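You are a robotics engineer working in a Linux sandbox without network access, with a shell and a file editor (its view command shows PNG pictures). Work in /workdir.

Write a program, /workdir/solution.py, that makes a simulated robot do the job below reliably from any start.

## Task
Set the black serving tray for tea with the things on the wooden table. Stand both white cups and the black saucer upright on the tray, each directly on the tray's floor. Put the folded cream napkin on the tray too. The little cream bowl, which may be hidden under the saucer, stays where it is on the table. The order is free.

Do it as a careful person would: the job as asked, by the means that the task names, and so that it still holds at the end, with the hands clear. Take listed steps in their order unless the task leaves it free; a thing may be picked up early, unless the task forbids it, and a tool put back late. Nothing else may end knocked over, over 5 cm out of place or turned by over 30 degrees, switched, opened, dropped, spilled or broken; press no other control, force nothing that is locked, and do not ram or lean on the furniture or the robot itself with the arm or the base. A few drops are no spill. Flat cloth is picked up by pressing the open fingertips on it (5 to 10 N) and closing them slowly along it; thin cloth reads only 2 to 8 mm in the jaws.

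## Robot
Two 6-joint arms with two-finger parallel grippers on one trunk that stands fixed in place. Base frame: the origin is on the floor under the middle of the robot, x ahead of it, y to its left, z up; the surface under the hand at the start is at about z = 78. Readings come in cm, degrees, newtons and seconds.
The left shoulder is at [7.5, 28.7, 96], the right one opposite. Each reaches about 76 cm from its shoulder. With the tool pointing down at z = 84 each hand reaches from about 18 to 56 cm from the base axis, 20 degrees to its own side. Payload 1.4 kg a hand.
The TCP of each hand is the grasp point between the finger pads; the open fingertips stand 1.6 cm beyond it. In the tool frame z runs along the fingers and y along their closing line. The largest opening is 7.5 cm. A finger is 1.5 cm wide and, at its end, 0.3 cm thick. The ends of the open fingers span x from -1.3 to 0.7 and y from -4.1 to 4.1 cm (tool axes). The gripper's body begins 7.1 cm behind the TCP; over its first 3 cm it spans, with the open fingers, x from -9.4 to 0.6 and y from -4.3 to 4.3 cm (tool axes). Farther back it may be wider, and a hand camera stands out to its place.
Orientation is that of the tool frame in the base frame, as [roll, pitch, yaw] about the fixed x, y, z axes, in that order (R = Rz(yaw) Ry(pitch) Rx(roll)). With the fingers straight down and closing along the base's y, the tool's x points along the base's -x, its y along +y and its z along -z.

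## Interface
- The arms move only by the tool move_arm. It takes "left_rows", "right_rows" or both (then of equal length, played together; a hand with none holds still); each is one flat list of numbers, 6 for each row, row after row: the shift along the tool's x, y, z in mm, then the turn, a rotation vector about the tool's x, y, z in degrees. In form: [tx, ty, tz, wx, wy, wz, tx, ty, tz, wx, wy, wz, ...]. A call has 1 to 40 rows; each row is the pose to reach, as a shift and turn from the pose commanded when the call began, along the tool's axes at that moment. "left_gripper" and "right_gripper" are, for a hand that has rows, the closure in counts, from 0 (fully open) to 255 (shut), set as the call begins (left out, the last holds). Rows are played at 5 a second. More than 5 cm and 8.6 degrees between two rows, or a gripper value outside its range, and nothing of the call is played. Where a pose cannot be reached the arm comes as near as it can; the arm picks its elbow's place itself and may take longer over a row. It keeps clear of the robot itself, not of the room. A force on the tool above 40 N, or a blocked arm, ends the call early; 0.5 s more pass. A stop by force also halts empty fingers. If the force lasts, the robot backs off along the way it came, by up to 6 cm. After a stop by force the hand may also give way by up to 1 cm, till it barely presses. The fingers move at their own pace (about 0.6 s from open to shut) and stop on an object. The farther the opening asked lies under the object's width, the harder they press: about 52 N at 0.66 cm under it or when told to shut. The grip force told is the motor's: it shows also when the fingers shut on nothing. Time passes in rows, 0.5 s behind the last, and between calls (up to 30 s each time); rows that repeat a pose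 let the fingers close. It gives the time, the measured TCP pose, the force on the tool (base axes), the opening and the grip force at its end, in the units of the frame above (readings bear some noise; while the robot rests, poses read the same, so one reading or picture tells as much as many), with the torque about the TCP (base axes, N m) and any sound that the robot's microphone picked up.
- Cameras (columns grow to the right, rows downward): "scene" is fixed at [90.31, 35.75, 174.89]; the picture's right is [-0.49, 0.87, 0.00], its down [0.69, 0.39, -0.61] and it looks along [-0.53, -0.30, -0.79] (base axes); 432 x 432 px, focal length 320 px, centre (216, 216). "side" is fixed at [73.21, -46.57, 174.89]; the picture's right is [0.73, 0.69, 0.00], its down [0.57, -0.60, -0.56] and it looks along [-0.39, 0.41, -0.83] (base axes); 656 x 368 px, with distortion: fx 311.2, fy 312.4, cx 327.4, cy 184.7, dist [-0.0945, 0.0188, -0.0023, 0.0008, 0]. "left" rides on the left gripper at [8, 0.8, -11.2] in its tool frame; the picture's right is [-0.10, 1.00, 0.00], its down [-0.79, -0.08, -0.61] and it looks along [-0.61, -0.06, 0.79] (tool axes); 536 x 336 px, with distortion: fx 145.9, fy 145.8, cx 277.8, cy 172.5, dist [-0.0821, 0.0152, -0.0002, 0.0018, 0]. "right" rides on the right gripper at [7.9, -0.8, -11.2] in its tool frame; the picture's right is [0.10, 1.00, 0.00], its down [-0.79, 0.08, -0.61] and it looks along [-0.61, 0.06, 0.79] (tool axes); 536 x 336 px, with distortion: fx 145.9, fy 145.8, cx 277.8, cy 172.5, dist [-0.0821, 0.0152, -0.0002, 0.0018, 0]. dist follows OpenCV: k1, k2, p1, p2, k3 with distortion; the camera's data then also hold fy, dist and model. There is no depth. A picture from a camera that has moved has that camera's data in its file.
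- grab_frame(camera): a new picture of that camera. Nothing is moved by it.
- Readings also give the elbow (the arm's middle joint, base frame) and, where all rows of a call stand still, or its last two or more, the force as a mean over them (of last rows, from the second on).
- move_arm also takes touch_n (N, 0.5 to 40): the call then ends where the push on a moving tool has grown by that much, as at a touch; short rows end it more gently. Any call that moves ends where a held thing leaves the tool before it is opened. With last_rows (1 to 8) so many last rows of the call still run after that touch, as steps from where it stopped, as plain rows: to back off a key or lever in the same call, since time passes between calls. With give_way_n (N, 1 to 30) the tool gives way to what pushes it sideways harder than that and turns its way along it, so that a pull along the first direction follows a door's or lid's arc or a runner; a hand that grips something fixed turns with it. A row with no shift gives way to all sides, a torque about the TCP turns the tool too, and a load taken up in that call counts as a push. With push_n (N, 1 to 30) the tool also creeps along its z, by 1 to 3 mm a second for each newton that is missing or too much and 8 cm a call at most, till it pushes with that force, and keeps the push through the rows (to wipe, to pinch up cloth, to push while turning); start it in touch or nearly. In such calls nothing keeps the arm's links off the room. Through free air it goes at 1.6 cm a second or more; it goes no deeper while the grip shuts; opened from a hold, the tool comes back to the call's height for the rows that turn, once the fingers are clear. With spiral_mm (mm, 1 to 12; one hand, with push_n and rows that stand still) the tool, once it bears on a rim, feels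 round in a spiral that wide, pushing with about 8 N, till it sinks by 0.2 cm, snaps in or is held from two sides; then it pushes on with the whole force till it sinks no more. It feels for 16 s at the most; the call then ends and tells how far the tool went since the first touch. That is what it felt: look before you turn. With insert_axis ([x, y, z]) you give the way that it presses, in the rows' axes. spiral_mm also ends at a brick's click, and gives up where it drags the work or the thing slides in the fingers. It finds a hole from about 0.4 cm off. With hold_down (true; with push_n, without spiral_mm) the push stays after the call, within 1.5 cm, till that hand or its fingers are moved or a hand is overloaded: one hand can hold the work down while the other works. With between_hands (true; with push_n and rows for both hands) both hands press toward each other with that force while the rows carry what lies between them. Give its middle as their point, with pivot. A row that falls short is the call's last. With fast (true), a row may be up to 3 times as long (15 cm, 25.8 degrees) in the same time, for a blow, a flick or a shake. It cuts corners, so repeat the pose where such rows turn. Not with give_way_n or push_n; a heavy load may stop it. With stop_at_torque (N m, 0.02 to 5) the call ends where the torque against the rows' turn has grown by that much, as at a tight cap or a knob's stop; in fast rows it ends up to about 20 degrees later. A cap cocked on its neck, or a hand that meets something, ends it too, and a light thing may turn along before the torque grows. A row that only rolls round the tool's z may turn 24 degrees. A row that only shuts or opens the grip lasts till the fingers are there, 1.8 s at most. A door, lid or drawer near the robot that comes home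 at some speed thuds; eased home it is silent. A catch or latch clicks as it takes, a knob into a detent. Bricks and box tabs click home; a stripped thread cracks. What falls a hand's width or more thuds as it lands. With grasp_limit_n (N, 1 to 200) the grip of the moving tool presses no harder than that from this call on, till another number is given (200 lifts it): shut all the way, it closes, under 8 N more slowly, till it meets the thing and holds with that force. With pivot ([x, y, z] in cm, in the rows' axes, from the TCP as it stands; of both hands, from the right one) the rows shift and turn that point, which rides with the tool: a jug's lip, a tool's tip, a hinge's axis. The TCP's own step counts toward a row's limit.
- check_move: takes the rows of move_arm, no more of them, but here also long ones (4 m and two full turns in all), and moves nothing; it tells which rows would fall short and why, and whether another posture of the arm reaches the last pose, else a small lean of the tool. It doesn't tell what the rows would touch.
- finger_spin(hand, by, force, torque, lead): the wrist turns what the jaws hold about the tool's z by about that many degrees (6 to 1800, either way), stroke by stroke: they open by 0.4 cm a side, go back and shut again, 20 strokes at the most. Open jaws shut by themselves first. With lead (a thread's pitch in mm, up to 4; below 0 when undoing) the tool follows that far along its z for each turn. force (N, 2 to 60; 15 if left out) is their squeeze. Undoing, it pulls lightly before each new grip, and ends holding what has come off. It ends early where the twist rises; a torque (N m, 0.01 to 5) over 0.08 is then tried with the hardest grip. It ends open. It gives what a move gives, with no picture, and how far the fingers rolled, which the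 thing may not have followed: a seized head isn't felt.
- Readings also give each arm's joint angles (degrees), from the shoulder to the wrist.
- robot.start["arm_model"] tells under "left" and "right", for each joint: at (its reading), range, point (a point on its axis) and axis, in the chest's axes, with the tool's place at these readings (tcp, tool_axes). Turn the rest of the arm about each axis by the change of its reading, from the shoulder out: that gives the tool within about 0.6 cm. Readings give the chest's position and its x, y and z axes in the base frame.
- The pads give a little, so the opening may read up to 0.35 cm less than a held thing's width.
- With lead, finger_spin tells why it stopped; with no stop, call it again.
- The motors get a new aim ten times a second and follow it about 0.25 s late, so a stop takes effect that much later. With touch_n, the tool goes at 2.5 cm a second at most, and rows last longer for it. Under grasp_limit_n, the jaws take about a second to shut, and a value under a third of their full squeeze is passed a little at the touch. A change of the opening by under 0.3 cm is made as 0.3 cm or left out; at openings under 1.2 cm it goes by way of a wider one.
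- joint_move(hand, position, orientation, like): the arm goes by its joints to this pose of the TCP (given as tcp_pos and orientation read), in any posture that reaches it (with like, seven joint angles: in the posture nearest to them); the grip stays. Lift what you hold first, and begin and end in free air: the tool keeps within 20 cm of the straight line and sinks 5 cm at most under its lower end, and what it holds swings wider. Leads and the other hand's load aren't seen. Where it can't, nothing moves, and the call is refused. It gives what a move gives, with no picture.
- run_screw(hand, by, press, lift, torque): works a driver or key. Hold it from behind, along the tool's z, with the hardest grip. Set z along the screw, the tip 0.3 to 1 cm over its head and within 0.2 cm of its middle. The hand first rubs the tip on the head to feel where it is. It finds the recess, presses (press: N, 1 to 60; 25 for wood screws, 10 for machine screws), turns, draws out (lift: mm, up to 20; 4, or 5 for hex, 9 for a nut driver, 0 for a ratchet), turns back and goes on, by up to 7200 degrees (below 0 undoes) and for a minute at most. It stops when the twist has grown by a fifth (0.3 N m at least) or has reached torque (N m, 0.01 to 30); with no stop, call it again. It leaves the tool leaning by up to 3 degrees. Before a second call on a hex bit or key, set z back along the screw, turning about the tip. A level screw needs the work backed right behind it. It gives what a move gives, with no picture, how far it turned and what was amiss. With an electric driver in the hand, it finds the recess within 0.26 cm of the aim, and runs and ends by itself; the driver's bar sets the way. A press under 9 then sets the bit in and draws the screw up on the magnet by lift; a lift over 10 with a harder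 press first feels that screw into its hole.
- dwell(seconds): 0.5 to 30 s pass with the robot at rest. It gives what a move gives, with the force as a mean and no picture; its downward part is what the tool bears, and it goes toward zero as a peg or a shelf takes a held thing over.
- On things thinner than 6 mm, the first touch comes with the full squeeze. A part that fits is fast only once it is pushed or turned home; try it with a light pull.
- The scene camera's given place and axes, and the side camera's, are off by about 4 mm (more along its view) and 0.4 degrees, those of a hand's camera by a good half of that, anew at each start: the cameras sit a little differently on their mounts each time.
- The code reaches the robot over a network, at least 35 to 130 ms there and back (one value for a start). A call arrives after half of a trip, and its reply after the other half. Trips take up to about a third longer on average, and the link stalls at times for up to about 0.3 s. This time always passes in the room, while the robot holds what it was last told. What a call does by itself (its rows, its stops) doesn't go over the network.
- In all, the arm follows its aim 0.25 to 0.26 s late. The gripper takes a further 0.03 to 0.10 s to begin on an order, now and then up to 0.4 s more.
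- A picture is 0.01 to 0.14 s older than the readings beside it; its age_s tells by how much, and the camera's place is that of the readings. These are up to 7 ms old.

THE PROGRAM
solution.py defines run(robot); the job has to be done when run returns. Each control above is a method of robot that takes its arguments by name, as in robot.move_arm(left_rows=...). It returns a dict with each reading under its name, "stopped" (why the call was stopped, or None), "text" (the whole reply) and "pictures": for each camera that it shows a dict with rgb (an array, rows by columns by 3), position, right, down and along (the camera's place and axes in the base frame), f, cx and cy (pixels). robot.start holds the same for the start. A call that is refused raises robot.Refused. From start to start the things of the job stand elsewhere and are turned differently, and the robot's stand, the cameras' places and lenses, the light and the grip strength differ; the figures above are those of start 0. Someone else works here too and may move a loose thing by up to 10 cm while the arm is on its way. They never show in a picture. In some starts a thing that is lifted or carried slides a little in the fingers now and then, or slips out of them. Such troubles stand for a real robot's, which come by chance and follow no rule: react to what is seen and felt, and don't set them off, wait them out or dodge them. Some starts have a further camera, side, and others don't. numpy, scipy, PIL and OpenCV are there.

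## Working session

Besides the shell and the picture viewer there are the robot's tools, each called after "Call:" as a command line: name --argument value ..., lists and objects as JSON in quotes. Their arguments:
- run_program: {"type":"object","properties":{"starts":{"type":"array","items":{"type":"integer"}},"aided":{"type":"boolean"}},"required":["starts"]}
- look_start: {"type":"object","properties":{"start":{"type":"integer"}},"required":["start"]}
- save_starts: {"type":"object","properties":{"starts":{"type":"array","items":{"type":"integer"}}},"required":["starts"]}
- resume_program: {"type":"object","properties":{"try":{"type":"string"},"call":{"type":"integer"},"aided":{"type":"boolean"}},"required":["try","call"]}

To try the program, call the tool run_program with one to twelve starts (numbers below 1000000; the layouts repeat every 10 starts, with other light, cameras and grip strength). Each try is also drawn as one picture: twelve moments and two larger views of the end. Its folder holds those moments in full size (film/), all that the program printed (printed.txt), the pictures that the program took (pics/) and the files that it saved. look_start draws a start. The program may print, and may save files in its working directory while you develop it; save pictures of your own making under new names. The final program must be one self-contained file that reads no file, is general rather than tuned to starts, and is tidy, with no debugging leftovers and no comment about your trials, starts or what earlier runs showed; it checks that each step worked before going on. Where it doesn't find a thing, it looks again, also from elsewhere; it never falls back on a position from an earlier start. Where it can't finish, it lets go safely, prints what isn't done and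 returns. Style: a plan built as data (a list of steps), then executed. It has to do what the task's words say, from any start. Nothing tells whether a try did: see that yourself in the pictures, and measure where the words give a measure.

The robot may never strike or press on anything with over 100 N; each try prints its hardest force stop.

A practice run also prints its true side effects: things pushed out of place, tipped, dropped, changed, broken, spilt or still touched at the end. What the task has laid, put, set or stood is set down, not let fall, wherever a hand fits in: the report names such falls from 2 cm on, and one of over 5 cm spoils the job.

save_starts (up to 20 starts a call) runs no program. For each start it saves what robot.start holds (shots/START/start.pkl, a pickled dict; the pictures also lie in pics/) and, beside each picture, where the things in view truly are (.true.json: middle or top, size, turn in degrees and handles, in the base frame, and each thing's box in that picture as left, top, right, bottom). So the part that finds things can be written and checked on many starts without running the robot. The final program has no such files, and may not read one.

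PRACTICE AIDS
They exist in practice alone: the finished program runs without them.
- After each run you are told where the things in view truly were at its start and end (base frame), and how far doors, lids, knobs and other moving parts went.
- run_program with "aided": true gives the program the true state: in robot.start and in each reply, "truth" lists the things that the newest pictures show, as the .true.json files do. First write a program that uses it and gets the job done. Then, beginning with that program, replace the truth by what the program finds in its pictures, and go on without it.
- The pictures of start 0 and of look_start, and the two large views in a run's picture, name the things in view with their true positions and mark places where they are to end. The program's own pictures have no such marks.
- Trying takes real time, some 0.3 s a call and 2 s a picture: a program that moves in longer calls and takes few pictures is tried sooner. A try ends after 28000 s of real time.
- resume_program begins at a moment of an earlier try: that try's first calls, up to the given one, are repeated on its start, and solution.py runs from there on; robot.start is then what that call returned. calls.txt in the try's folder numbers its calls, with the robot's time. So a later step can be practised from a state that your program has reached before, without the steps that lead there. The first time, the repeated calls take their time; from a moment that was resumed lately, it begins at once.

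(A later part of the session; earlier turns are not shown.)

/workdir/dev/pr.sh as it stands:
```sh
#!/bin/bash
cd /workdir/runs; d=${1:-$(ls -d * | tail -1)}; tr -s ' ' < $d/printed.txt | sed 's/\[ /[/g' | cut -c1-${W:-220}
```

Call:
run_program --starts '[0,1,3,4,5]' --aided true

```text
start 0: the program ran to its end; ended at 279 s after 119 calls; force stops 0; side effects: none; picture: runs/017_start0/film.png
truly, at the start (base frame, cm): saucer middle [53.0, -30.0, 82.1], turned -90.0 degrees; tray top [44.5, 11.0, 78.3], turned -11.0 degrees; small cup middle [42.1, 47.3, 81.1], turned 54.0 degrees; large cup middle [32.7, -29.5, 81.4], turned 135.0 degrees; napkin middle [72.9, -23.9, 78.2], its own corners [[71.5, -12.8, 78.1], [72.8, -13.4, 78.4], [71.4, -13.3, 78.2], [73.6, -12.9, 78.2]], 27% lying open; serving tray middle [44.5, 11.0, 79.2], turned -11.0 degrees; tasting bowl middle [53.0, -30.0, 79.5], turned -90.0 degrees
truly, at the end (base frame, cm): saucer middle [53.0, -30.0, 82.1], turned -90.0 degrees; tray top [44.5, 11.0, 78.3], turned -11.0 degrees; small cup middle [38.5, 19.9, 81.4], turned 7.0 degrees; large cup middle [31.1, 6.8, 81.7], turned 103.0 degrees; napkin middle [45.5, 3.2, 78.8], its own corners [[35.1, 0.6, 78.4], [35.6, 0.7, 78.5], [35.7, -0.3, 78.4], [35.0, 2.1, 78.5]], 24% lying open; teaspoon middle [21.5, 71.5, 86.7], turned -4.0 degrees; teaspoon middle [22.0, 76.2, 86.7], turned 3.0 degrees; tasting bowl middle [53.0, -30.0, 79.5], turned -90.0 degrees
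.   5. ]]
93 l move<release_dish t221 [34.4 16.6 85.6] el114 Fz -0.4 w 0.66  [small cup [37.3 19.7 80.3  6.   4. ]]
94 l touch_down<release_dish t224 [34.5 16.7 83.5] el116 Fz 3.8 w 0.66  [small cup [37.4 19.7 78.3  6.   4. ]]
95 l grip<release_dish t226 [34.6 16.7 83.3] el117 Fz 1.7 w 2.38  [small cup [37.2 19.7 78.3  7.   0. ]]
96 l move<release_dish t229 [34.9 16.6 88.6] el109 Fz -2.9 w 2.38 
97 l move<rise t230 [34.9 16.8 92. ] el104 Fz -2.3 w 2.38 
98 l swing<travel t235 [19.4 45.8 98. ] el114 Fz 1.9 w 2.38 
100 | SCENE | tray[45.  10.6 78. ] e[ 0.5 -0.4  0. ] y1 | saucer[ 53.1 -30.2  81. ] e[ 0.1 -0.2  0. ] | napkin[44.5  3.5 78.3] e[-0.7  0.1] h[8.7 5.7] y165 | bowl[ 53.1 -30.2  78. ] e[ 0.1 -0.2  0. ] | cup[ 33.5 -30.5  78. ] e[-0.2 -0.   0. ] y0 | cup[37.4 19.7 78.3] e[ 0.2 -0.   0. ] y-2
    ARRANGE cup[31.4  4.5] saucer[52.4 15.9] gap 0.2
    TRANSFER right tilt 9 [-0.3 -4.3  5.3] 96.0 60.0
101 r swing<travel t245 [ 33.2 -37.6  94.1] el104 Fz -1.0 w 4.41 
102 r swing<travel t249 [ 37.9 -30.4  92. ] el100 Fz 0.1 w 4.41 
    103 DISH [ 33.3 -30.8  78.9] e[-0.3 -0.3  0.9] y0 q0.79 s0.91
104 r move<pick_dish t250 [ 37.7 -30.7  88.7] el106 Fz 0.9 w 4.41 
    105 DISH [ 33.5 -31.   78.8] e[-0.1 -0.5  0.8] y0 q0.78 s0.88
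106 r move<pick_dish t252 [ 37.8 -30.8  84.1] el111 Fz 1.6 w 4.41 
107 r grip<pick_dish t256 [ 37.6 -30.8  84.2] el111 Fz 2.7 w 0.66  [large cup [ 33.3 -30.6  78.  139.    3. ]]
108 r move<set_dish t257 [ 38.2 -30.7  86.7] el107 Fz -4.3 w 0.63  [large cup [ 34.2 -30.6  80.3 138.    5. ]]
109 r set_dish<set_cup t262 [34.6  1.9 87.1] el71 Fz -3.0 w 0.63  [large cup [ 31.    5.4  80.5 102.    5. ]]
112 r move<release_dish t264 [34.8  2.  85.5] el73 Fz -0.3 w 0.63  [large cup [ 31.2   5.5  79.  102.    4. ]]
113 r touch_down<release_dish t267 [34.8  2.  84.7] el74 Fz 3.0 w 0.63  [large cup [ 31.2   5.5  78.3 103.    3. ]]
114 r grip<release_dish t269 [34.9  2.1 84.5] el75 Fz 2.2 w 2.45  [large cup [ 31.4   5.5  78.3 103.    0. ]]
115 r move<release_dish t271 [34.9  2.3 89.5] el66 Fz -2.0 w 2.45 
116 r move<rise t272 [34.8  2.2 92.1] el62 Fz -2.0 w 2.45 
117 r swing<travel t278 [ 19.8 -46.   98.1] el114 Fz 1.8 w 2.45 
119 | SCENE | tray[45.  10.5 78. ] e[ 0.5 -0.5  0. ] y1 | saucer[ 53.1 -30.4  81. ] e[ 0.1 -0.4  0. ] | napkin[44.4  3.3 78.3] e[-0.8 -0.1] h[8.7 5.7] y165 | bowl[ 53.1 -30.4  78. ] e[ 0.1 -0.4  0. ] | cup[31.2  5.6 78.3] e[-0.2  0.1  0. ] y-3 | cup[37.3 19.6 78.3] e[ 0.2 -0.2  0. ] y-2
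Not done: stand the saucer on the tray.

start 1: the program ran to its end; ended at 248 s after 118 calls; force stops 0; side effects: none; picture: runs/017_start1/film.png
truly, at the start (base frame, cm): saucer middle [48.0, -40.0, 82.1], turned -90.0 degrees; tray top [37.9, -3.9, 78.3], turned -88.0 degrees; small cup middle [44.5, 30.2, 81.1], turned 136.0 degrees; large cup middle [28.0, -46.1, 81.4], turned 123.0 degrees; napkin middle [67.9, -33.9, 78.2], its own corners [[66.5, -22.8, 78.1], [67.8, -23.4, 78.4], [66.4, -23.3, 78.2], [68.6, -22.9, 78.2]], 27% lying open; serving tray middle [37.9, -3.9, 79.2], turned -88.0 degrees; tasting bowl middle [48.0, -40.0, 79.5], turned -90.0 degrees
truly, at the end (base frame, cm): saucer middle [33.5, 4.5, 79.4], turned -44.0 degrees; tray top [37.9, -3.9, 78.3], turned -88.0 degrees; small cup middle [45.3, 7.9, 81.4], turned 126.0 degrees; large cup middle [31.1, -14.3, 81.7], turned 126.0 degrees; napkin middle [45.0, -11.3, 78.8], its own corners [[36.7, -4.5, 78.4], [38.2, -4.5, 78.8], [37.6, -4.7, 78.6], [38.4, -3.5, 78.5]], 23% lying open; teaspoon middle [16.5, 61.5, 86.7], turned -4.0 degrees; teaspoon middle [17.0, 66.2, 86.7], turned 3.0 degrees; tasting bowl middle [48.0, -40.0, 79.5], turned -91.0 degrees; sugar bowl lid middle [49.5, 63.5, 93.6], turned -90.0 degrees; sugar bowl middle [49.5, 63.5, 89.2], turned -90.0 degrees
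r move<release_dish t195 [ 34.6 -17.9  85.4] el112 Fz -1.2 w 0.6  [large cup [ 32.  -15.3  79.5 126.    3. ]]
92 r touch_down<release_dish t198 [ 34.7 -17.9  84.2] el113 Fz 5.1 w 0.6  [large cup [ 32.  -15.3  78.3 126.    3. ]]
93 r grip<release_dish t200 [ 34.7 -17.9  84.3] el113 Fz 0.1 w 2.4  [large cup [ 31.9 -15.4  78.3 126.    0. ]]
94 r move<release_dish t202 [ 34.9 -17.9  89.1] el107 Fz -1.5 w 2.4 
95 r move<rise t204 [ 34.8 -17.9  92.1] el102 Fz -2.2 w 2.4 
96 r swing<travel t212 [ 20.8 -45.6  97.7] el113 Fz 1.2 w 2.4 
97 r swing<travel t213 [ 19.4 -46.   97.9] el114 Fz -0.8 w 2.4 
99 | SCENE | tray[37.7 -4.7 78. ] e[-0.2 -0.8  0. ] y-0 | saucer[32.2  4.2 78.3] e[-1.3 -0.3  0. ] | napkin[ 44.4 -11.3  78.3] e[-0.1 -0.3] h[8.5 5.5] y105 | bowl[ 47.9 -40.5  78. ] e[-0.1 -0.5  0. ] | cup[45.3 28.5 78. ] e[-0.2 -0.7  0. ] y-1 | cup[ 31.7 -16.   78.3] e[-0.2 -0.6  0. ] y-1
    ARRANGE cup[45.5  6.2] gap 1.7
    TRANSFER left tilt 21 [-0.3 -4.3  5.2] 0.0 0.0
100 l swing<travel t219 [45.3 24.1 92.3] el94 Fz -1.9 w 4.41 
101 l move<travel t220 [44.7 24.2 90.9] el97 Fz 0.3 w 4.41 
    102 DISH [45.9 29.  77.6] e[ 0.5 -0.3 -0.4] y-1 q0.71 s0.95
103 l move<pick_dish t221 [45.8 24.8 88.1] el99 Fz 3.5 w 4.41 
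    104 DISH [45.8 29.1 77.5] e[ 0.3 -0.2 -0.5] y-1 q0.71 s0.93
105 l move<pick_dish t224 [45.5 24.8 82.7] el106 Fz 1.8 w 4.41 
106 l grip<pick_dish t227 [45.6 24.9 82.6] el106 Fz 2.4 w 0.6  [small cup [ 46.2  29.1  78.1 125.    4. ]]
107 l move<set_dish t229 [45.1 24.6 86.5] el102 Fz -5.0 w 0.6  [small cup [ 45.7  28.8  81.8 125.    4. ]]
108 l set_dish<set_cup t232 [45.2  1.8 87.1] el64 Fz -2.9 w 0.6  [small cup [ 46.2   6.4  82.3 125.    4. ]]
111 l move<release_dish t234 [45.1  2.  85.4] el67 Fz 0.4 w 0.6  [small cup [ 46.1   6.7  80.8 125.    4. ]]
112 l touch_down<release_dish t237 [45.2  2.  83. ] el70 Fz 2.9 w 0.6  [small cup [ 46.1   6.7  78.5 125.    4. ]]
113 l grip<release_dish t239 [45.2  2.  82.7] el70 Fz 0.1 w 2.4  [small cup [ 46.1   6.8  78.3 126.    0. ]]
114 l move<release_dish t241 [45.6  2.  88.2] el62 Fz 0.8 w 2.4 
115 l move<rise t242 [45.5  2.  92.4] el53 Fz -3.7 w 2.4 
116 l swing<travel t248 [19.3 46.  97.9] el114 Fz 2.3 w 2.4 
118 | SCENE | tray[37.8 -4.5 78. ] e[-0.1 -0.6  0. ] y-0 | saucer[32.3  4.3 78.3] e[-1.2 -0.2  0. ] | napkin[ 44.5 -11.2  78.3] e[ 0.1 -0.2] h[8.6 5.5] y105 | bowl[ 48.1 -40.4  78. ] e[ 0.1 -0.4  0. ] | cup[ 31.9 -15.9  78.3] e[-0.  -0.5  0. ] y-1 | cup[46.1  6.2 78.3] e[-0.  -0.6  0. ] y-1
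The tray is set.

start 3: the program ran to its end; ended at 330 s after 138 calls; force stops 0; side effects: none; picture: runs/017_start3/film.png
truly, at the start (base frame, cm): saucer middle [53.0, -40.0, 82.1], turned -90.0 degrees; tray top [50.5, -3.7, 78.3], turned 1.0 degrees; small cup middle [43.0, 26.1, 81.1], turned -143.0 degrees; large cup middle [28.3, -32.3, 81.4], turned 7.0 degrees; napkin middle [72.9, -33.9, 78.2], its own corners [[71.5, -22.8, 78.1], [72.8, -23.4, 78.4], [71.4, -23.3, 78.2], [73.6, -22.9, 78.2]], 27% lying open; serving tray middle [50.5, -3.7, 79.2], turned 1.0 degrees; tasting bowl middle [53.0, -40.0, 79.5], turned -90.0 degrees
truly, at the end (base frame, cm): saucer middle [59.6, -9.5, 79.4], turned -66.0 degrees; tray top [50.5, -3.7, 78.3], turned 1.0 degrees; small cup middle [60.1, 5.1, 81.4], turned 146.0 degrees; large cup middle [43.0, -11.1, 81.7], turned 40.0 degrees; napkin middle [46.9, 2.1, 78.9], its own corners [[39.7, -5.7, 78.4], [38.9, -3.4, 78.7], [39.6, -4.6, 78.6], [38.7, -4.0, 78.5]], 22% lying open; teaspoon middle [21.5, 61.5, 86.7], turned -4.0 degrees; teaspoon middle [22.0, 66.2, 86.7], turned 3.0 degrees; tasting bowl middle [53.0, -40.0, 79.5], turned -90.0 degrees; sugar bowl lid middle [54.5, 63.5, 93.6], turned -90.0 degrees; sugar bowl middle [54.5, 63.5, 89.2], turned -90.0 degrees
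1.8 85.2] el65 Fz 0.0 w 0.69  [small cup [ 60.5   4.9  79.8 146.    3. ]]
112 l touch_down<release_dish t273 [58.5  1.3 83.8] el67 Fz 1.7 w 0.69  [small cup [ 61.2   4.4  78.3 146.    2. ]]
113 l grip<release_dish t275 [58.7  1.2 83.8] el67 Fz 1.1 w 2.39  [small cup [ 61.2   4.3  78.3 146.    0. ]]
114 l move<release_dish t278 [58.8  1.2 88.8] el57 Fz -2.3 w 2.39 
115 l move<rise t279 [59.   1.1 92.4] el50 Fz -2.8 w 2.39 
116 l swing<travel t288 [26.2 46.9 98.5] el106 Fz 1.6 w 2.39 
117 l swing<travel t289 [19.3 45.8 97.9] el115 Fz 2.1 w 2.39 
119 | SCENE | tray[50.9 -3.9 78. ] e[ 0.4 -0.2  0. ] y1 | saucer[59.3 -8.8 78.3] e[-0.3  0.7  0. ] | napkin[47.4  2.4 78.3] e[1.1 0.9] h[9.7 5.7] y15 | bowl[ 53.1 -40.   78. ] e[ 0.1 -0.   0. ] | cup[ 26.9 -32.4  78. ] e[-0.1  0.1  0. ] y-2 | cup[61.4  4.4 78.3] e[0.2 0.1 0. ] y-1
    ARRANGE cup[ 42.4 -11.1] gap 3.0
    TRANSFER right tilt 9 [-0.3 -4.3  5.3] 12.0 48.0
120 r swing<travel t295 [ 27.5 -36.7  91.8] el122 Fz -0.3 w 4.4 
    121 DISH [ 27.  -33.   78.9] e[-0.  -0.6  0.9] y-2 q0.75 s0.91
122 r move<pick_dish t297 [ 27.6 -37.2  88.8] el127 Fz 1.3 w 4.4 
    123 DISH [ 26.9 -33.3  78.8] e[-0.  -0.8  0.8] y-2 q0.74 s0.89
124 r move<pick_dish t299 [ 27.6 -37.5  84.1] el134 Fz 1.7 w 4.4 
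125 r grip<pick_dish t303 [ 27.4 -37.2  83.9] el134 Fz 1.5 w 0.62  [large cup [ 27.2 -32.5  78.    5.    2. ]]
126 r move<set_dish t304 [ 27.7 -38.   87. ] el130 Fz -4.3 w 0.59  [large cup [ 27.2 -33.6  80.5   5.    6. ]]
127 r set_dish<set_cup t308 [ 45.3 -14.1  87.1] el72 Fz -3.5 w 0.59  [large cup [ 42.3 -11.5  80.5  41.    7. ]]
130 r move<release_dish t310 [ 45.4 -14.1  85.5] el74 Fz -1.0 w 0.59  [large cup [ 42.4 -11.6  79.   41.    7. ]]
131 r touch_down<release_dish t313 [ 45.4 -14.1  84.8] el76 Fz 4.2 w 0.59  [large cup [ 42.4 -11.6  78.3  41.    7. ]]
132 r grip<release_dish t316 [ 45.4 -14.2  84.8] el76 Fz -0.1 w 2.39  [large cup [ 42.  -12.   78.3  40.    0. ]]
133 r move<release_dish t319 [ 45.6 -14.   89.6] el67 Fz -1.3 w 2.39 
134 r move<rise t320 [ 45.6 -14.   92.2] el62 Fz -3.0 w 2.39 
135 r swing<travel t328 [ 21.2 -46.3  98. ] el111 Fz 1.4 w 2.39 
136 r swing<travel t330 [ 19.3 -46.   98. ] el115 Fz 1.7 w 2.39 
138 | SCENE | tray[50.9 -4.  78. ] e[ 0.4 -0.3  0. ] y1 | saucer[59.3 -8.9 78.3] e[-0.3  0.6  0. ] | napkin[47.7  2.2 78.3] e[1.3 0.7] h[10.   5.7] y15 | bowl[ 53.1 -40.3  78. ] e[ 0.1 -0.3  0. ] | cup[ 41.9 -12.1  78.3] e[-0.  -0.1  0. ] y5 | cup[61.4  4.2 78.3] e[ 0.2 -0.2  0. ] y-1
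The tray is set.

start 4: the program ran to its end; ended at 294 s after 133 calls; force stops 0; side effects: none; picture: runs/017_start4/film.png
truly, at the start (base frame, cm): saucer middle [53.0, -35.0, 82.1], turned -90.0 degrees; tray top [40.4, 6.2, 78.3], turned 175.0 degrees; small cup middle [58.3, 33.3, 81.1], turned -147.0 degrees; large cup middle [32.7, -26.4, 81.4], turned -37.0 degrees; napkin middle [72.9, -28.9, 78.2], its own corners [[71.5, -17.8, 78.1], [72.8, -18.4, 78.4], [71.4, -18.3, 78.2], [73.6, -17.9, 78.2]], 27% lying open; serving tray middle [40.4, 6.2, 79.2], turned 175.0 degrees; tasting bowl middle [53.0, -35.0, 79.5], turned -90.0 degrees
truly, at the end (base frame, cm): saucer middle [46.7, 1.7, 79.4], turned -38.0 degrees; tray top [40.4, 6.2, 78.3], turned 175.0 degrees; small cup middle [52.4, 10.8, 81.6], turned -106.0 degrees; large cup middle [32.4, 0.5, 81.7], turned -56.0 degrees; napkin middle [35.6, 13.8, 78.7], its own corners [[25.8, 8.5, 78.4], [25.8, 9.8, 78.7], [26.4, 8.6, 78.5], [25.4, 10.3, 78.5]], 26% lying open; teaspoon middle [21.5, 66.5, 86.7], turned -4.0 degrees; teaspoon middle [22.0, 71.2, 86.7], turned 3.0 degrees; tasting bowl middle [53.5, -36.0, 79.5], turned -91.0 degrees; sugar bowl lid middle [54.5, 68.5, 93.6], turned -90.0 degrees; sugar bowl middle [54.5, 68.5, 89.2], turned -90.0 degrees
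105 r set_dish<set_cup t243 [28.9  2.7 87. ] el84 Fz -3.2 w 0.56  [large cup [ 31.5   1.7  80.8 -55.    3. ]]
108 r move<release_dish t244 [29.   2.7 85.5] el86 Fz -0.4 w 0.56  [large cup [ 31.5   1.7  79.3 -55.    3. ]]
109 r touch_down<release_dish t247 [29.1  2.7 84.4] el87 Fz 2.9 w 0.56  [large cup [ 31.6   1.6  78.3 -55.    2. ]]
110 r grip<release_dish t249 [29.3  2.8 84.1] el88 Fz 1.2 w 2.46  [large cup [ 31.6   1.6  78.3 -56.    0. ]]
111 r move<release_dish t252 [29.5  2.8 89.2] el80 Fz -2.3 w 2.46 
112 r move<rise t253 [29.4  2.8 91.9] el75 Fz -2.5 w 2.46 
113 r swing<travel t260 [ 19.6 -46.   98.2] el114 Fz 1.5 w 2.46 
115 | SCENE | tray[41.1  5.  78. ] e[ 0.7 -1.2  0. ] y-0 | saucer[49.  -1.3 78.3] e[ 2.3 -3.   0. ] | napkin[35.3 13.5 78.3] e[-0.3 -0.3] h[9.8 5.1] y-2 | bowl[ 53.4 -36.9  78. ] e[-0.1 -0.9  0. ] | cup[59.3 33.1 78. ] e[-0.1 -0.9  0. ] y2 | cup[31.4  0.8 78.3] e[-0.3 -0.8  0. ] y1
    ARRANGE cup[52.3 12. ] gap 1.9
    TRANSFER left tilt 21 [-0.3  4.3  5.2] 24.0 60.0
116 l swing<travel t266 [57.4 36.8 91.9] el47 Fz -2.7 w 4.4 
    117 DISH [60.  33.8 78. ] e[ 0.5 -0.2  0. ] y2 q0.65 s1.00
118 l move<pick_dish t267 [57.8 37.5 88.2] el52 Fz 0.6 w 4.4 
    119 DISH [59.8 34.3 78. ] e[ 0.4  0.3 -0. ] y2 q0.54 s0.91
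120 l move<pick_dish t270 [57.7 38.5 83.1] el61 Fz 1.6 w 4.4 
121 l grip<pick_dish t273 [57.7 38.3 83.1] el61 Fz 0.8 w 0.62  [small cup [  59.6   34.2   78.  -142.     2. ]]
122 l move<set_dish t275 [57.3 38.3 85.8] el55 Fz -4.6 w 0.62  [small cup [  59.1   34.6   80.4 -142.     4. ]]
123 l set_dish<set_cup t279 [48.4 13.9 86.9] el78 Fz -1.8 w 0.62  [small cup [  52.    12.4   81.9 -107.     4. ]]
126 l move<release_dish t280 [48.6 13.8 85.6] el81 Fz -1.2 w 0.62  [small cup [  52.1   12.2   80.8 -107.     3. ]]
127 l touch_down<release_dish t283 [49.  13.6 83.4] el84 Fz 1.0 w 0.62  [small cup [  52.7   12.    78.8 -107.     4. ]]
128 l grip<release_dish t285 [49.2 13.5 83.5] el84 Fz 2.3 w 2.42  [small cup [  52.8   12.1   78.4 -106.     2. ]]
129 l move<release_dish t288 [49.5 13.5 88.4] el73 Fz -1.5 w 2.42 
130 l move<rise t289 [49.4 13.6 91.5] el66 Fz -2.7 w 2.42 
131 l swing<travel t294 [19.4 46.  98.1] el114 Fz 3.0 w 2.42 
133 | SCENE | tray[41.3  5.4 78. ] e[ 0.9 -0.8  0. ] y-0 | saucer[49.2 -0.8 78.3] e[ 2.5 -2.5  0. ] | napkin[35.1 13.9 78.3] e[-0.5  0.2] h[9.3 5.1] y-3 | bowl[ 53.6 -36.7  78. ] e[ 0.1 -0.7  0. ] | cup[31.5  1.3 78.3] e[-0.1 -0.3 -0. ] y-4 | cup[53.  11.7 78.3] e[ 0.2 -0.4 -0.1] y1
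The tray is set.

start 5: the program ran to its end; ended at 522 s after 212 calls; force stops 0; side effects: none; picture: runs/017_start5/film.png
truly, at the start (base frame, cm): saucer middle [53.0, -40.0, 82.1], turned -90.0 degrees; tray top [52.8, -5.1, 78.3], turned -174.0 degrees; small cup middle [52.3, 26.6, 81.1], turned 104.0 degrees; large cup middle [33.0, -31.4, 81.4], turned -108.0 degrees; napkin middle [72.9, -33.9, 78.2], its own corners [[71.5, -22.8, 78.1], [72.8, -23.4, 78.4], [71.4, -23.3, 78.2], [73.6, -22.9, 78.2]], 27% lying open; serving tray middle [52.8, -5.1, 79.2], turned -174.0 degrees; tasting bowl middle [53.0, -40.0, 79.5], turned -90.0 degrees
truly, at the end (base frame, cm): saucer middle [54.9, -48.5, 80.4], turned -91.0 degrees; tray top [52.8, -5.1, 78.3], turned -174.0 degrees; small cup middle [54.2, 4.8, 81.4], turned 30.0 degrees; large cup middle [57.4, -14.5, 81.7], turned -10.0 degrees; napkin middle [44.8, -5.9, 78.8], its own corners [[36.2, 0.9, 78.4], [38.5, 1.9, 78.7], [37.5, 1.2, 78.6], [37.8, 1.9, 78.5]], 25% lying open; teaspoon middle [21.5, 61.5, 86.7], turned -4.0 degrees; teaspoon middle [22.0, 66.2, 86.7], turned 3.0 degrees; sugar bowl lid middle [54.5, 63.5, 93.6], turned -90.0 degrees; tasting bowl middle [53.5, -41.6, 80.4], turned -90.0 degrees; sugar bowl middle [54.5, 63.5, 89.2], turned -90.0 degrees
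avel t451 [52.3 20.7 92. ] el67 Fz -2.1 w 4.41  [small cup [ 53.6  26.8  78.  104.    0. ]]
179 pic  [small cup [ 55.5  29.5  78.  104.    0. ]]
    179 DISH [55.5 28.7 77.4] e[-0.  -0.8 -0.6] y-4 q0.73 s1.00
180 l move<pick_dish t452 [55.1 24.7 88. ] el66 Fz 0.3 w 4.41  [small cup [ 56.   30.3  78.  104.    0. ]]
    181 DISH [56.7 30.6 77.3] e[ 0.6  0.3 -0.7] y-4 q0.72 s0.91
182 l move<pick_dish t454 [56.4 26.3 87.8] el61 Fz -1.5 w 4.41 
    183 DISH [56.6 30.6 77.3] e[ 0.6  0.3 -0.7] y-4 q0.73 s0.93
184 l move<pick_dish t456 [56.1 26.3 82.5] el69 Fz 1.2 w 4.41 
185 l grip<pick_dish t460 [56.  26.5 81.9] el69 Fz 2.6 w 0.74 
186 l move<set_dish t462 [56.1 26.2 86.4] el62 Fz -3.4 w 0.7  [small cup [ 56.2  29.9  82.  100.    4. ]]
187 l set_dish<set_cup t466 [49.4  3.4 87.9] el62 Fz 0.3 w 0.62  [small cup [52.8  4.5 83.5 31.   2. ]]
190 l move<release_dish t468 [49.2  3.4 85.1] el65 Fz -0.2 w 0.62  [small cup [52.6  4.3 80.6 30.   3. ]]
191 l touch_down<release_dish t471 [49.6  3.2 82.7] el68 Fz 4.0 w 0.62  [small cup [53.   4.1 78.3 30.   2. ]]
192 l grip<release_dish t473 [49.8  3.1 82.4] el69 Fz 0.5 w 2.42  [small cup [53.   4.1 78.3 30.   0. ]]
193 l move<release_dish t476 [50.   3.1 87.6] el60 Fz -2.3 w 2.42 
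194 l move<rise t477 [50.1  3.1 92.3] el49 Fz -1.2 w 2.42 
195 l swing<travel t486 [26.9 45.7 99.2] el103 Fz 1.7 w 2.42 
196 l swing<travel t488 [19.3 45.9 98. ] el115 Fz 1.2 w 2.42 
198 | SCENE | tray[52.9 -5.2 78. ] e[ 0.1 -0.1  0. ] y1 | napkin[44.4 -5.4 78.3] e[0.2 0.4] h[8.9 5.5] y108 | cup[ 56.1 -14.3  78.3] e[-0.  0.  0.] y0 | cup[53.2  4.2 78.3] e[ 0.2  0.1 -0. ] y0
199 r swing<travel t492 [ 41.3 -37.  107.7] el83 Fz 0.1 w 2.38 
    200 PLUMB [-0.6 -1.6]
201 r swing<travel t495 [ 19.3 -46.1  98.2] el114 Fz 1.8 w 2.38 
202 r swing<travel t500 [ 38.7 -14.7 107.7] el82 Fz -3.5 w 2.38 
    203 PLUMB [-0.6 -2.4]
204 r swing<travel t505 [ 19.1 -46.   98.4] el114 Fz 1.3 w 2.38 
205 l swing<travel t510 [ 38.9  14.9 107.8] el82 Fz -0.7 w 2.42 
    206 PLUMB [-0.8 -0.1]
207 l swing<travel t516 [19.4 46.  98.1] el114 Fz 1.3 w 2.42 
208 l swing<travel t519 [ 41.7  33.2 108.1] el82 Fz -3.4 w 2.42 
    209 PLUMB [-1.7 -1.2]
210 l swing<travel t522 [19.6 46.1 97.9] el114 Fz -1.8 w 2.42 
212 | SCENE | tray[52.9 -5.1 78. ] e[ 0.1 -0.   0. ] y1 | napkin[44.5 -5.4 78.3] e[0.3 0.4] h[8.9 5.5] y108 | bowl[ 53.3 -41.6  78. ] e[-0.2 -0.  -0.9] | cup[ 56.1 -14.2  78.3] e[0. 0. 0.] y0 | cup[53.2  4.2 78.3] e[0.2 0.1 0. ] y0
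Not done: stand the saucer on the tray.
```

```bash
cd /workdir; for s in 0 5; do echo == $s; W=260 dev/pr.sh 017_start$s | head -60; done
```

```text
== 0
1 r swing<travel t5 [19.4 -46.1 98. ] el114 Fz 1.7 w 7.49 
2 l swing<travel t11 [19.6 46.2 98.1] el114 Fz 3.2 w 7.49 
4 | SCENE | tray[44.7 10.2 78. ] e[0.2 -0.8 0. ] y0 | saucer[52.9 -30.6 81. ] e[-0.1 -0.6 -0. ] | napkin[72.8 -24.3 78. ] e[-0.1 -0.3] h[10.2 5.5] y67 | bowl[52.9 -30.6 78. ] e[-0.1 -0.6 0. ] | cup[41.2 45.8 78. ] e[-0.1 -0.4 0. ] y1 | cup[33.3 -30.9 78. ] e[-
 ARRANGE saucer[52.4 14.7] napkin[46.7 2.1]y349 cup[37.2 19.6] cup[32. 4.4] gap 0.8
 TRANSFER right tilt 57 [-6.8 0. 1.8] 312.0 12.0
5 r swing<travel t19 [45.9 -22.7 92. ] el100 Fz 0.7 w 3.5 
6 r move<travel t20 [45.6 -22.9 90.6] el102 Fz 2.6 w 3.5 
 7 DISH [52.7 -30.6 80.2] e[-0.3 -0.6 -0.8] q0.49 s0.91
Trying to stand the saucer on the tray: the saucer is not where it was.
8 r move<rise t21 [45.9 -22.7 92. ] el100 Fz -2.5 w 3.5 
9 r swing<travel t28 [19.3 -46.2 98.1] el114 Fz 2.9 w 3.5 
11 | SCENE | tray[44.7 10.2 78. ] e[0.2 -0.8 0. ] y1 | saucer[52.9 -30.7 81. ] e[-0.1 -0.7 0. ] | napkin[72.8 -24.3 78. ] e[-0.2 -0.3] h[10.2 5.5] y67 | bowl[52.9 -30.7 78. ] e[-0.1 -0.7 0. ] | cup[41.2 45.8 78. ] e[-0.1 -0.4 0. ] y1 | cup[33.3 -31. 78. ] e[-0
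 ARRANGE saucer[52.3 14.7] napkin[46.9 2. ]y350 cup[37.4 19.6] cup[32.2 4.3] gap 0.8
 TRANSFER right tilt 57 [-6.8 0. 1.8] 312.0 12.0
12 r swing<travel t36 [45.7 -22.6 91.7] el101 Fz 0.5 w 3.5 
 13 DISH [52.4 -30.4 80.7] e[-0.6 -0.4 -0.3] q0.48 s0.93
Trying to stand the saucer on the tray: the saucer is not where it was.
14 r swing<travel t42 [19.2 -45.9 98.5] el114 Fz -0.9 w 3.5 
16 | SCENE | tray[44.9 10.2 78. ] e[0.4 -0.8 0. ] y1 | saucer[52.9 -30.7 81. ] e[-0.1 -0.7 0. ] | napkin[72.8 -24.3 78. ] e[-0.1 -0.3] h[10.2 5.5] y67 | bowl[52.9 -30.7 78. ] e[-0.1 -0.7 0. ] | cup[41.3 45.8 78. ] e[-0. -0.4 0. ] y1 | cup[33.3 -30.9 78. ] e[-0
 ARRANGE saucer[52.2 14.9] napkin[46.8 2.1]y350 cup[37. 19.7] cup[32.2 4.4] gap 0.8
 TRANSFER right tilt 57 [-6.8 0. 1.8] 312.0 12.0
17 r swing<travel t50 [45.9 -22.5 92. ] el100 Fz 0.8 w 3.5 
18 r move<travel t51 [45.6 -23. 90.4] el103 Fz 2.4 w 3.5 
 19 DISH [52.7 -30.9 80.1] e[-0.3 -0.9 -0.9] q0.48 s0.93
Trying to stand the saucer on the tray: the saucer is not where it was.
20 r move<rise t52 [45.7 -23.1 92.1] el101 Fz -1.6 w 3.5 
21 r swing<travel t59 [19.3 -45.9 97.9] el115 Fz 2.3 w 3.5 
23 | SCENE | tray[44.8 10.2 78. ] e[0.3 -0.8 0. ] y0 | saucer[52.9 -30.7 81. ] e[-0.1 -0.7 0. ] | napkin[72.8 -24.3 78. ] e[-0.2 -0.3] h[10.2 5.5] y67 | bowl[52.9 -30.7 78. ] e[-0.1 -0.7 0. ] | cup[41.2 45.8 78. ] e[-0.1 -0.4 0. ] y1 | cup[33.3 -30.9 78. ] e[-
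 ARRANGE saucer[52.4 14.7] napkin[46.8 2.1]y349 cup[37.2 19.5] cup[32.1 4.4] gap 0.8
 TRANSFER right tilt 57 [-6.8 0. 1.8] 312.0 12.0
24 r swing<travel t67 [45.7 -22.4 92. ] el101 Fz 1.5 w 3.5 
25 r move<travel t68 [45.6 -22.8 90.7] el102 Fz 1.3 w 3.5 
 26 DISH [52.8 -31. 80.1] e[-0.2 -1. -0.9] q0.49 s0.95
Trying to stand the saucer on the tray: the saucer is not where it was.
27 r move<rise t70 [45.7 -22.9 91.9] el100 Fz -2.9 w 3.5 
28 r swing<travel t76 [19.4 -46.2 97.8] el115 Fz 1.4 w 3.5 
30 | SCENE | tray[44.7 10.1 78. ] e[0.2 -0.9 0. ] y1 | saucer[52.9 -30.7 81. ] e[-0.1 -0.7 0. ] | napkin[72.8 -24.3 78. ] e[-0.1 -0.3] h[10.2 5.5] y67 | bowl[52.9 -30.7 78. ] e[-0.1 -0.7 0. ] | cup[41.2 45.8 78. ] e[-0.1 -0.4 0. ] y1 | cup[33.3 -31. 78. ] e[-0
 ARRANGE saucer[52.3 14.7] napkin[46.9 2. ]y350 cup[37.4 19.5] cup[32.2 4.2] gap 0.8
 TRANSFER right tilt 57 [-6.8 0. 1.8] 312.0 12.0
31 r swing<travel t84 [45.7 -22.2 92.1] el100 Fz -0.3 w 3.5 
32 r move<travel t85 [45.7 -23. 90.7] el102 Fz 0.8 w 3.5 
 33 DISH [52.8 -31. 80.1] e[-0.2 -1. -0.9] q0.49 s0.93
Trying to stand the saucer on the tray: the saucer is not where it was.
34 r move<rise t86 [45.8 -23.2 92.1] el101 Fz -1.4 w 3.5 
35 r swing<travel t92 [19.4 -46. 97.8] el115 Fz 0.4 w 3.5 
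37 | SCENE | tray[44.8 10.2 78. ] e[0.3 -0.8 0. ] y0 | saucer[52.9 -30.6 81. ] e[-0.1 -0.6 0. ] | napkin[72.8 -24.3 78. ] e[-0.1 -0.3] h[10.2 5.5] y67 | bowl[52.9 -30.6 78. ] e[-0.1 -0.6 0. ] | cup[41.2 45.8 78. ] e[-0.1 -0.4 0. ] y1 | cup[33.3 -30.9 78. ] e[-
 DRAG [-8. -20. 0.]
38 r swing<travel t100 [70.8 -26.9 92.2] el44 Fz -2.5 w 0.0 
39 r move<travel t101 [70.3 -27.6 87.5] el54 Fz 1.9 w 0.0 
 40 PLUMB [0.6 -2.2]
41 r move<slide_napkin t103 [70.2 -27.4 81. ] el60 Fz 1.6 w 0.0 
42 r touch_down<slide_napkin t106 [70.9 -27.4 78.5] el60 Fz 4.4 w 0.0 [napkin [73.4 -23.9 79. 27. ]]
43 r move<slide_napkin t115 [63.8 -45.5 78.8] el73 Fz 1.0 w 0.0 [napkin [66.5 -41.8 79. 27. ]]
44 r move<slide_napkin t117 [63. -47.6 78.8] el72 Fz 3.8 w 0.0 [napkin [65.7 -44. 79. 27. ]]
45 r move<slide_napkin t119 [62.5 -47.4 81. ] el67 Fz -1.9 w 0.0 
46 r move<rise t121 [62.4 -47.3 91.9] el55 Fz -1.9 w 0.0 
47 r swing<travel t125 [19.6 -46.1 98.6] el113 Fz 2.7 w 0.0 
49 | SCENE | tray[44.7 10.2 78. ] e[0.2 -0.8 0. ] y1 | saucer[52.9 -30.7 81. ] e[-0.1 -0.7 0. ] | napkin[65.5 -44.6 78. ] e[-0.2 -0.6] h[10.2 5.6] y68 | bowl[52.9 -30.7 78. ] e[-0.1 -0.7 0. ] | cup[41.2 45.8 78. ] e[-0.1 -0.4 0. ] y1 | cup[33.3 -31. 78. ] e[-0
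 DRAG [0. 0. 0.]
 ARRANGE napkin[46.7 2. ]y350 saucer[51.8 14.8] cup[36.8 19.5] cup[32.1 4.4] gap 0.9
== 5
1 r swing<travel t3 [19.4 -46. 98. ] el114 Fz 2.6 w 7.49 
2 l swing<travel t10 [19.4 46.1 98. ] el114 Fz 0.7 w 7.49 
4 | SCENE | tray[53.1 -5.5 78. ] e[0.3 -0.4 0. ] y1 | saucer[53.3 -40.2 81. ] e[0.3 -0.2 0. ] | napkin[73. -33.9 78. ] e[0. 0.1] h[10.1 5.5] y67 | bowl[53.3 -40.2 78. ] e[0.3 -0.2 0. ] | cup[33.7 -30.3 78. ] e[0.2 -0.2 -0. ] y3 | cup[52.8 24.9 78. ] e[0.1 -0.4
 ARRANGE saucer[62.1 -9.9] napkin[45.9 0.7]y7 cup[43.5 -13.9] cup[61.6 3.8] gap 1.2
 TRANSFER right tilt 57 [-6.8 0. 1.8] 288.0 336.0
5 r swing<travel t16 [50.3 -30.1 91.9] el67 Fz 0.2 w 3.51 
6 r move<travel t17 [49.8 -30.2 90.7] el70 Fz 1.4 w 3.51 
 7 DISH [53.1 -40.3 80.5] e[0.1 -0.3 -0.5] q0.69 s0.91
8 r move<pick_dish t19 [49.7 -30.3 85.1] el75 Fz 1.4 w 3.51 
 9 DISH [54.1 -42.2 79.5] e[1.1 -2.2 -1.5] q0.59 s0.91
10 r move<pick_dish t20 [50.8 -32.3 84.4] el76 Fz 1.0 w 3.51 
 11 DISH [54.6 -43.7 78.8] e[1.6 -3.7 -2.2] q0.55 s0.93
12 r move<pick_dish t22 [51.5 -33.7 84.2] el76 Fz 2.0 w 3.51 
 13 DISH [54.3 -42.6 79.2] e[1.3 -2.6 -1.8] q0.57 s0.88
14 r move<pick_dish t24 [52.1 -36.1 80.9] el80 Fz 0.9 w 3.51 
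15 r grip<pick_dish t31 [52.1 -36.3 81.2] el80 Fz 2.2 w 2.54 [saucer [53. -40.2 81.2 -90. 5. ]] [tasting bowl [53.1 -40.3 78.2 -89. 5. ]]
Trying to stand the saucer on the tray: the saucer is not in the fingers.
16 r touch_down<let_go t38 [52.2 -36.4 80.8] el80 Fz 5.8 w 2.5 [saucer [53.1 -40.3 81.1 -90. 3. ]] [tasting bowl [53.2 -40.5 78.1 -90. 3. ]]
17 r grip<let_go t39 [52.3 -36.4 80.6] el80 Fz 6.3 w 2.57 [saucer [53.2 -40.2 81. -90. 0. ]] [tasting bowl [53.3 -40.6 78. -89. 0. ]]
18 r move<rise t41 [52.4 -36.7 89.9] el75 Fz -2.6 w 2.42 [saucer [54.9 -48.5 79.2 -91. 18. ]] [tasting bowl [53.5 -41.6 78.9 -90. 26. ]]
19 r swing<travel t48 [19.3 -46. 98.3] el114 Fz 1.6 w 2.42 
21 | SCENE | tray[53.1 -5.5 78. ] e[0.3 -0.4 0. ] y1 | saucer[55.9 -46.5 81. ] e[1. 2. 1.8] | napkin[73. -33.9 78. ] e[0. 0.1] h[10.1 5.5] y67 | bowl[55.9 -46.5 78. ] e[2.4 -4.9 -0.9] | cup[33.7 -30.3 78. ] e[0.2 -0.2 0. ] y3 | cup[52.8 24.9 78. ] e[0.2 -0.4 0
 ARRANGE saucer[62.1 -9.9] napkin[45.9 0.6]y7 cup[43.5 -13.9] cup[61.6 3.8] gap 1.3
 TRANSFER right tilt 57 [-6.8 0. 1.8] 324.0 336.0
22 r swing<travel t59 [47.4 -40.3 91.8] el131 Fz 3.6 w 3.51 
23 r move<travel t60 [47.2 -40.3 90.7] el132 Fz 1.7 w 3.51 
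 24 DISH [52.7 -45.6 80.5] e[-2.2 2.9 1.2] q0.44 s0.89
Trying to stand the saucer on the tray: the saucer is not where it was.
25 r move<rise t61 [47.4 -40.3 92.4] el131 Fz -1.4 w 3.51 
26 r swing<travel t70 [19.4 -46.2 98. ] el114 Fz 1.1 w 3.51 
28 | SCENE | tray[53.1 -5.5 78. ] e[0.3 -0.4 -0. ] y1 | saucer[55.1 -47.9 78. ] e[0.2 0.6 -1.2] | napkin[73. -33.9 78. ] e[0. 0.1] h[10.1 5.5] y67 | bowl[53.7 -42.9 78. ] e[0.2 -1.3 -0.9] | cup[33.7 -30.3 78. ] e[0.2 -0.2 -0. ] y3 | cup[52.8 24.9 78. ] e[0.2 -
 ARRANGE saucer[61.7 -3. ] napkin[42. -6.6]y277 cup[53.6 -13.7] cup[50.5 3. ] gap 0.9
 TRANSFER right tilt 57 [-6.8 0. 1.8] 24.0 12.0
29 r swing<travel t76 [45.4 -52.1 91.6] el95 Fz 0.7 w 3.51 
30 r move<travel t77 [45.3 -52.2 87.6] el98 Fz 1.3 w 3.51 
 31 DISH [56.8 -44.6 79.1] e[1.9 3.9 -0.2] q0.40 s1.00
Trying to stand the saucer on the tray: the saucer is not where it was.
32 r move<rise t78 [45.5 -52.2 92.1] el94 Fz -1.8 w 3.51 
33 r swing<travel t83 [19.3 -46. 98.1] el114 Fz -1.2 w 3.51 
35 | SCENE | tray[53.1 -5.5 78. ] e[0.3 -0.4 0. ] y1 | napkin[73. -33.9 78. ] e[0. 0.1] h[10.1 5.5] y67 | cup[33.7 -30.3 78. ] e[0.3 -0.2 0. ] y3 | cup[52.8 24.9 78. ] e[0.2 -0.4 0. ] y-4
36 r swing<travel t87 [41.5 -37.6 107.8] el81 Fz -4.7 w 3.51 
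 37 PLUMB [-0.8 -1.5]
38 r swing<travel t90 [19.4 -46.1 98. ] el114 Fz 2.6 w 3.51 
39 r swing<travel t95 [38. -14.4 108.1] el82 Fz -3.4 w 3.51 
 40 PLUMB [-0.8 -3. ]
41 r swing<travel t100 [19.3 -46.1 98.2] el114 Fz 3.5 w 3.51 
42 l swing<travel t105 [38.6 14.6 108. ] el82 Fz 0.6 w 7.49 
 43 PLUMB [-0.9 -0.3]
44 l swing<travel t110 [19.3 46.2 98.2] el114 Fz 1.5 w 7.49 
45 l swing<travel t114 [42. 33. 108.] el82 Fz -3.9 w 7.49 
 46 PLUMB [-1.7 -1.3]
47 l swing<travel t117 [19.3 46.1 98. ] el114 Fz 1.8 w 7.49 
49 | SCENE | tray[53.1 -5.5 78. ] e[0.3 -0.4 0. ] y1 | saucer[55.1 -47.8 78. ] e[0.2 0.7 -1.2] | napkin[72.9 -33.9 78. ] e[-0.1 0.1] h[10.1 5.5] y67 | bowl[53.6 -43. 78. ] e[0.1 -1.4 -0.9] | cup[33.6 -30.3 78. ] e[0.2 -0.2 -0. ] y3 | cup[52.8 24.9 78. ] e[0.2 
 ARRANGE saucer[61.9 -3.9] napkin[42.1 -6.2]y277 cup[52.9 -13.1] cup[50.9 3.2] gap 1.0
 TRANSFER right tilt 57 [-6.8 0. 1.8] 36.0 12.0
50 r swing<travel t126 [46.6 -54. 91.8] el65 Fz -0.4 w 3.51 
51 r move<travel t127 [46.5 -53.8 87.8] el71 Fz 1.6 w 3.51 
 52 DISH [57.4 -43.8 79.2] e[2.5 4.7 -0. ] q0.42 s1.00
Trying to stand the saucer on the tray: the saucer is not where it was.
53 r move<rise t128 [46.6 -53.9 91.9] el65 Fz -1.5 w 3.51 
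```

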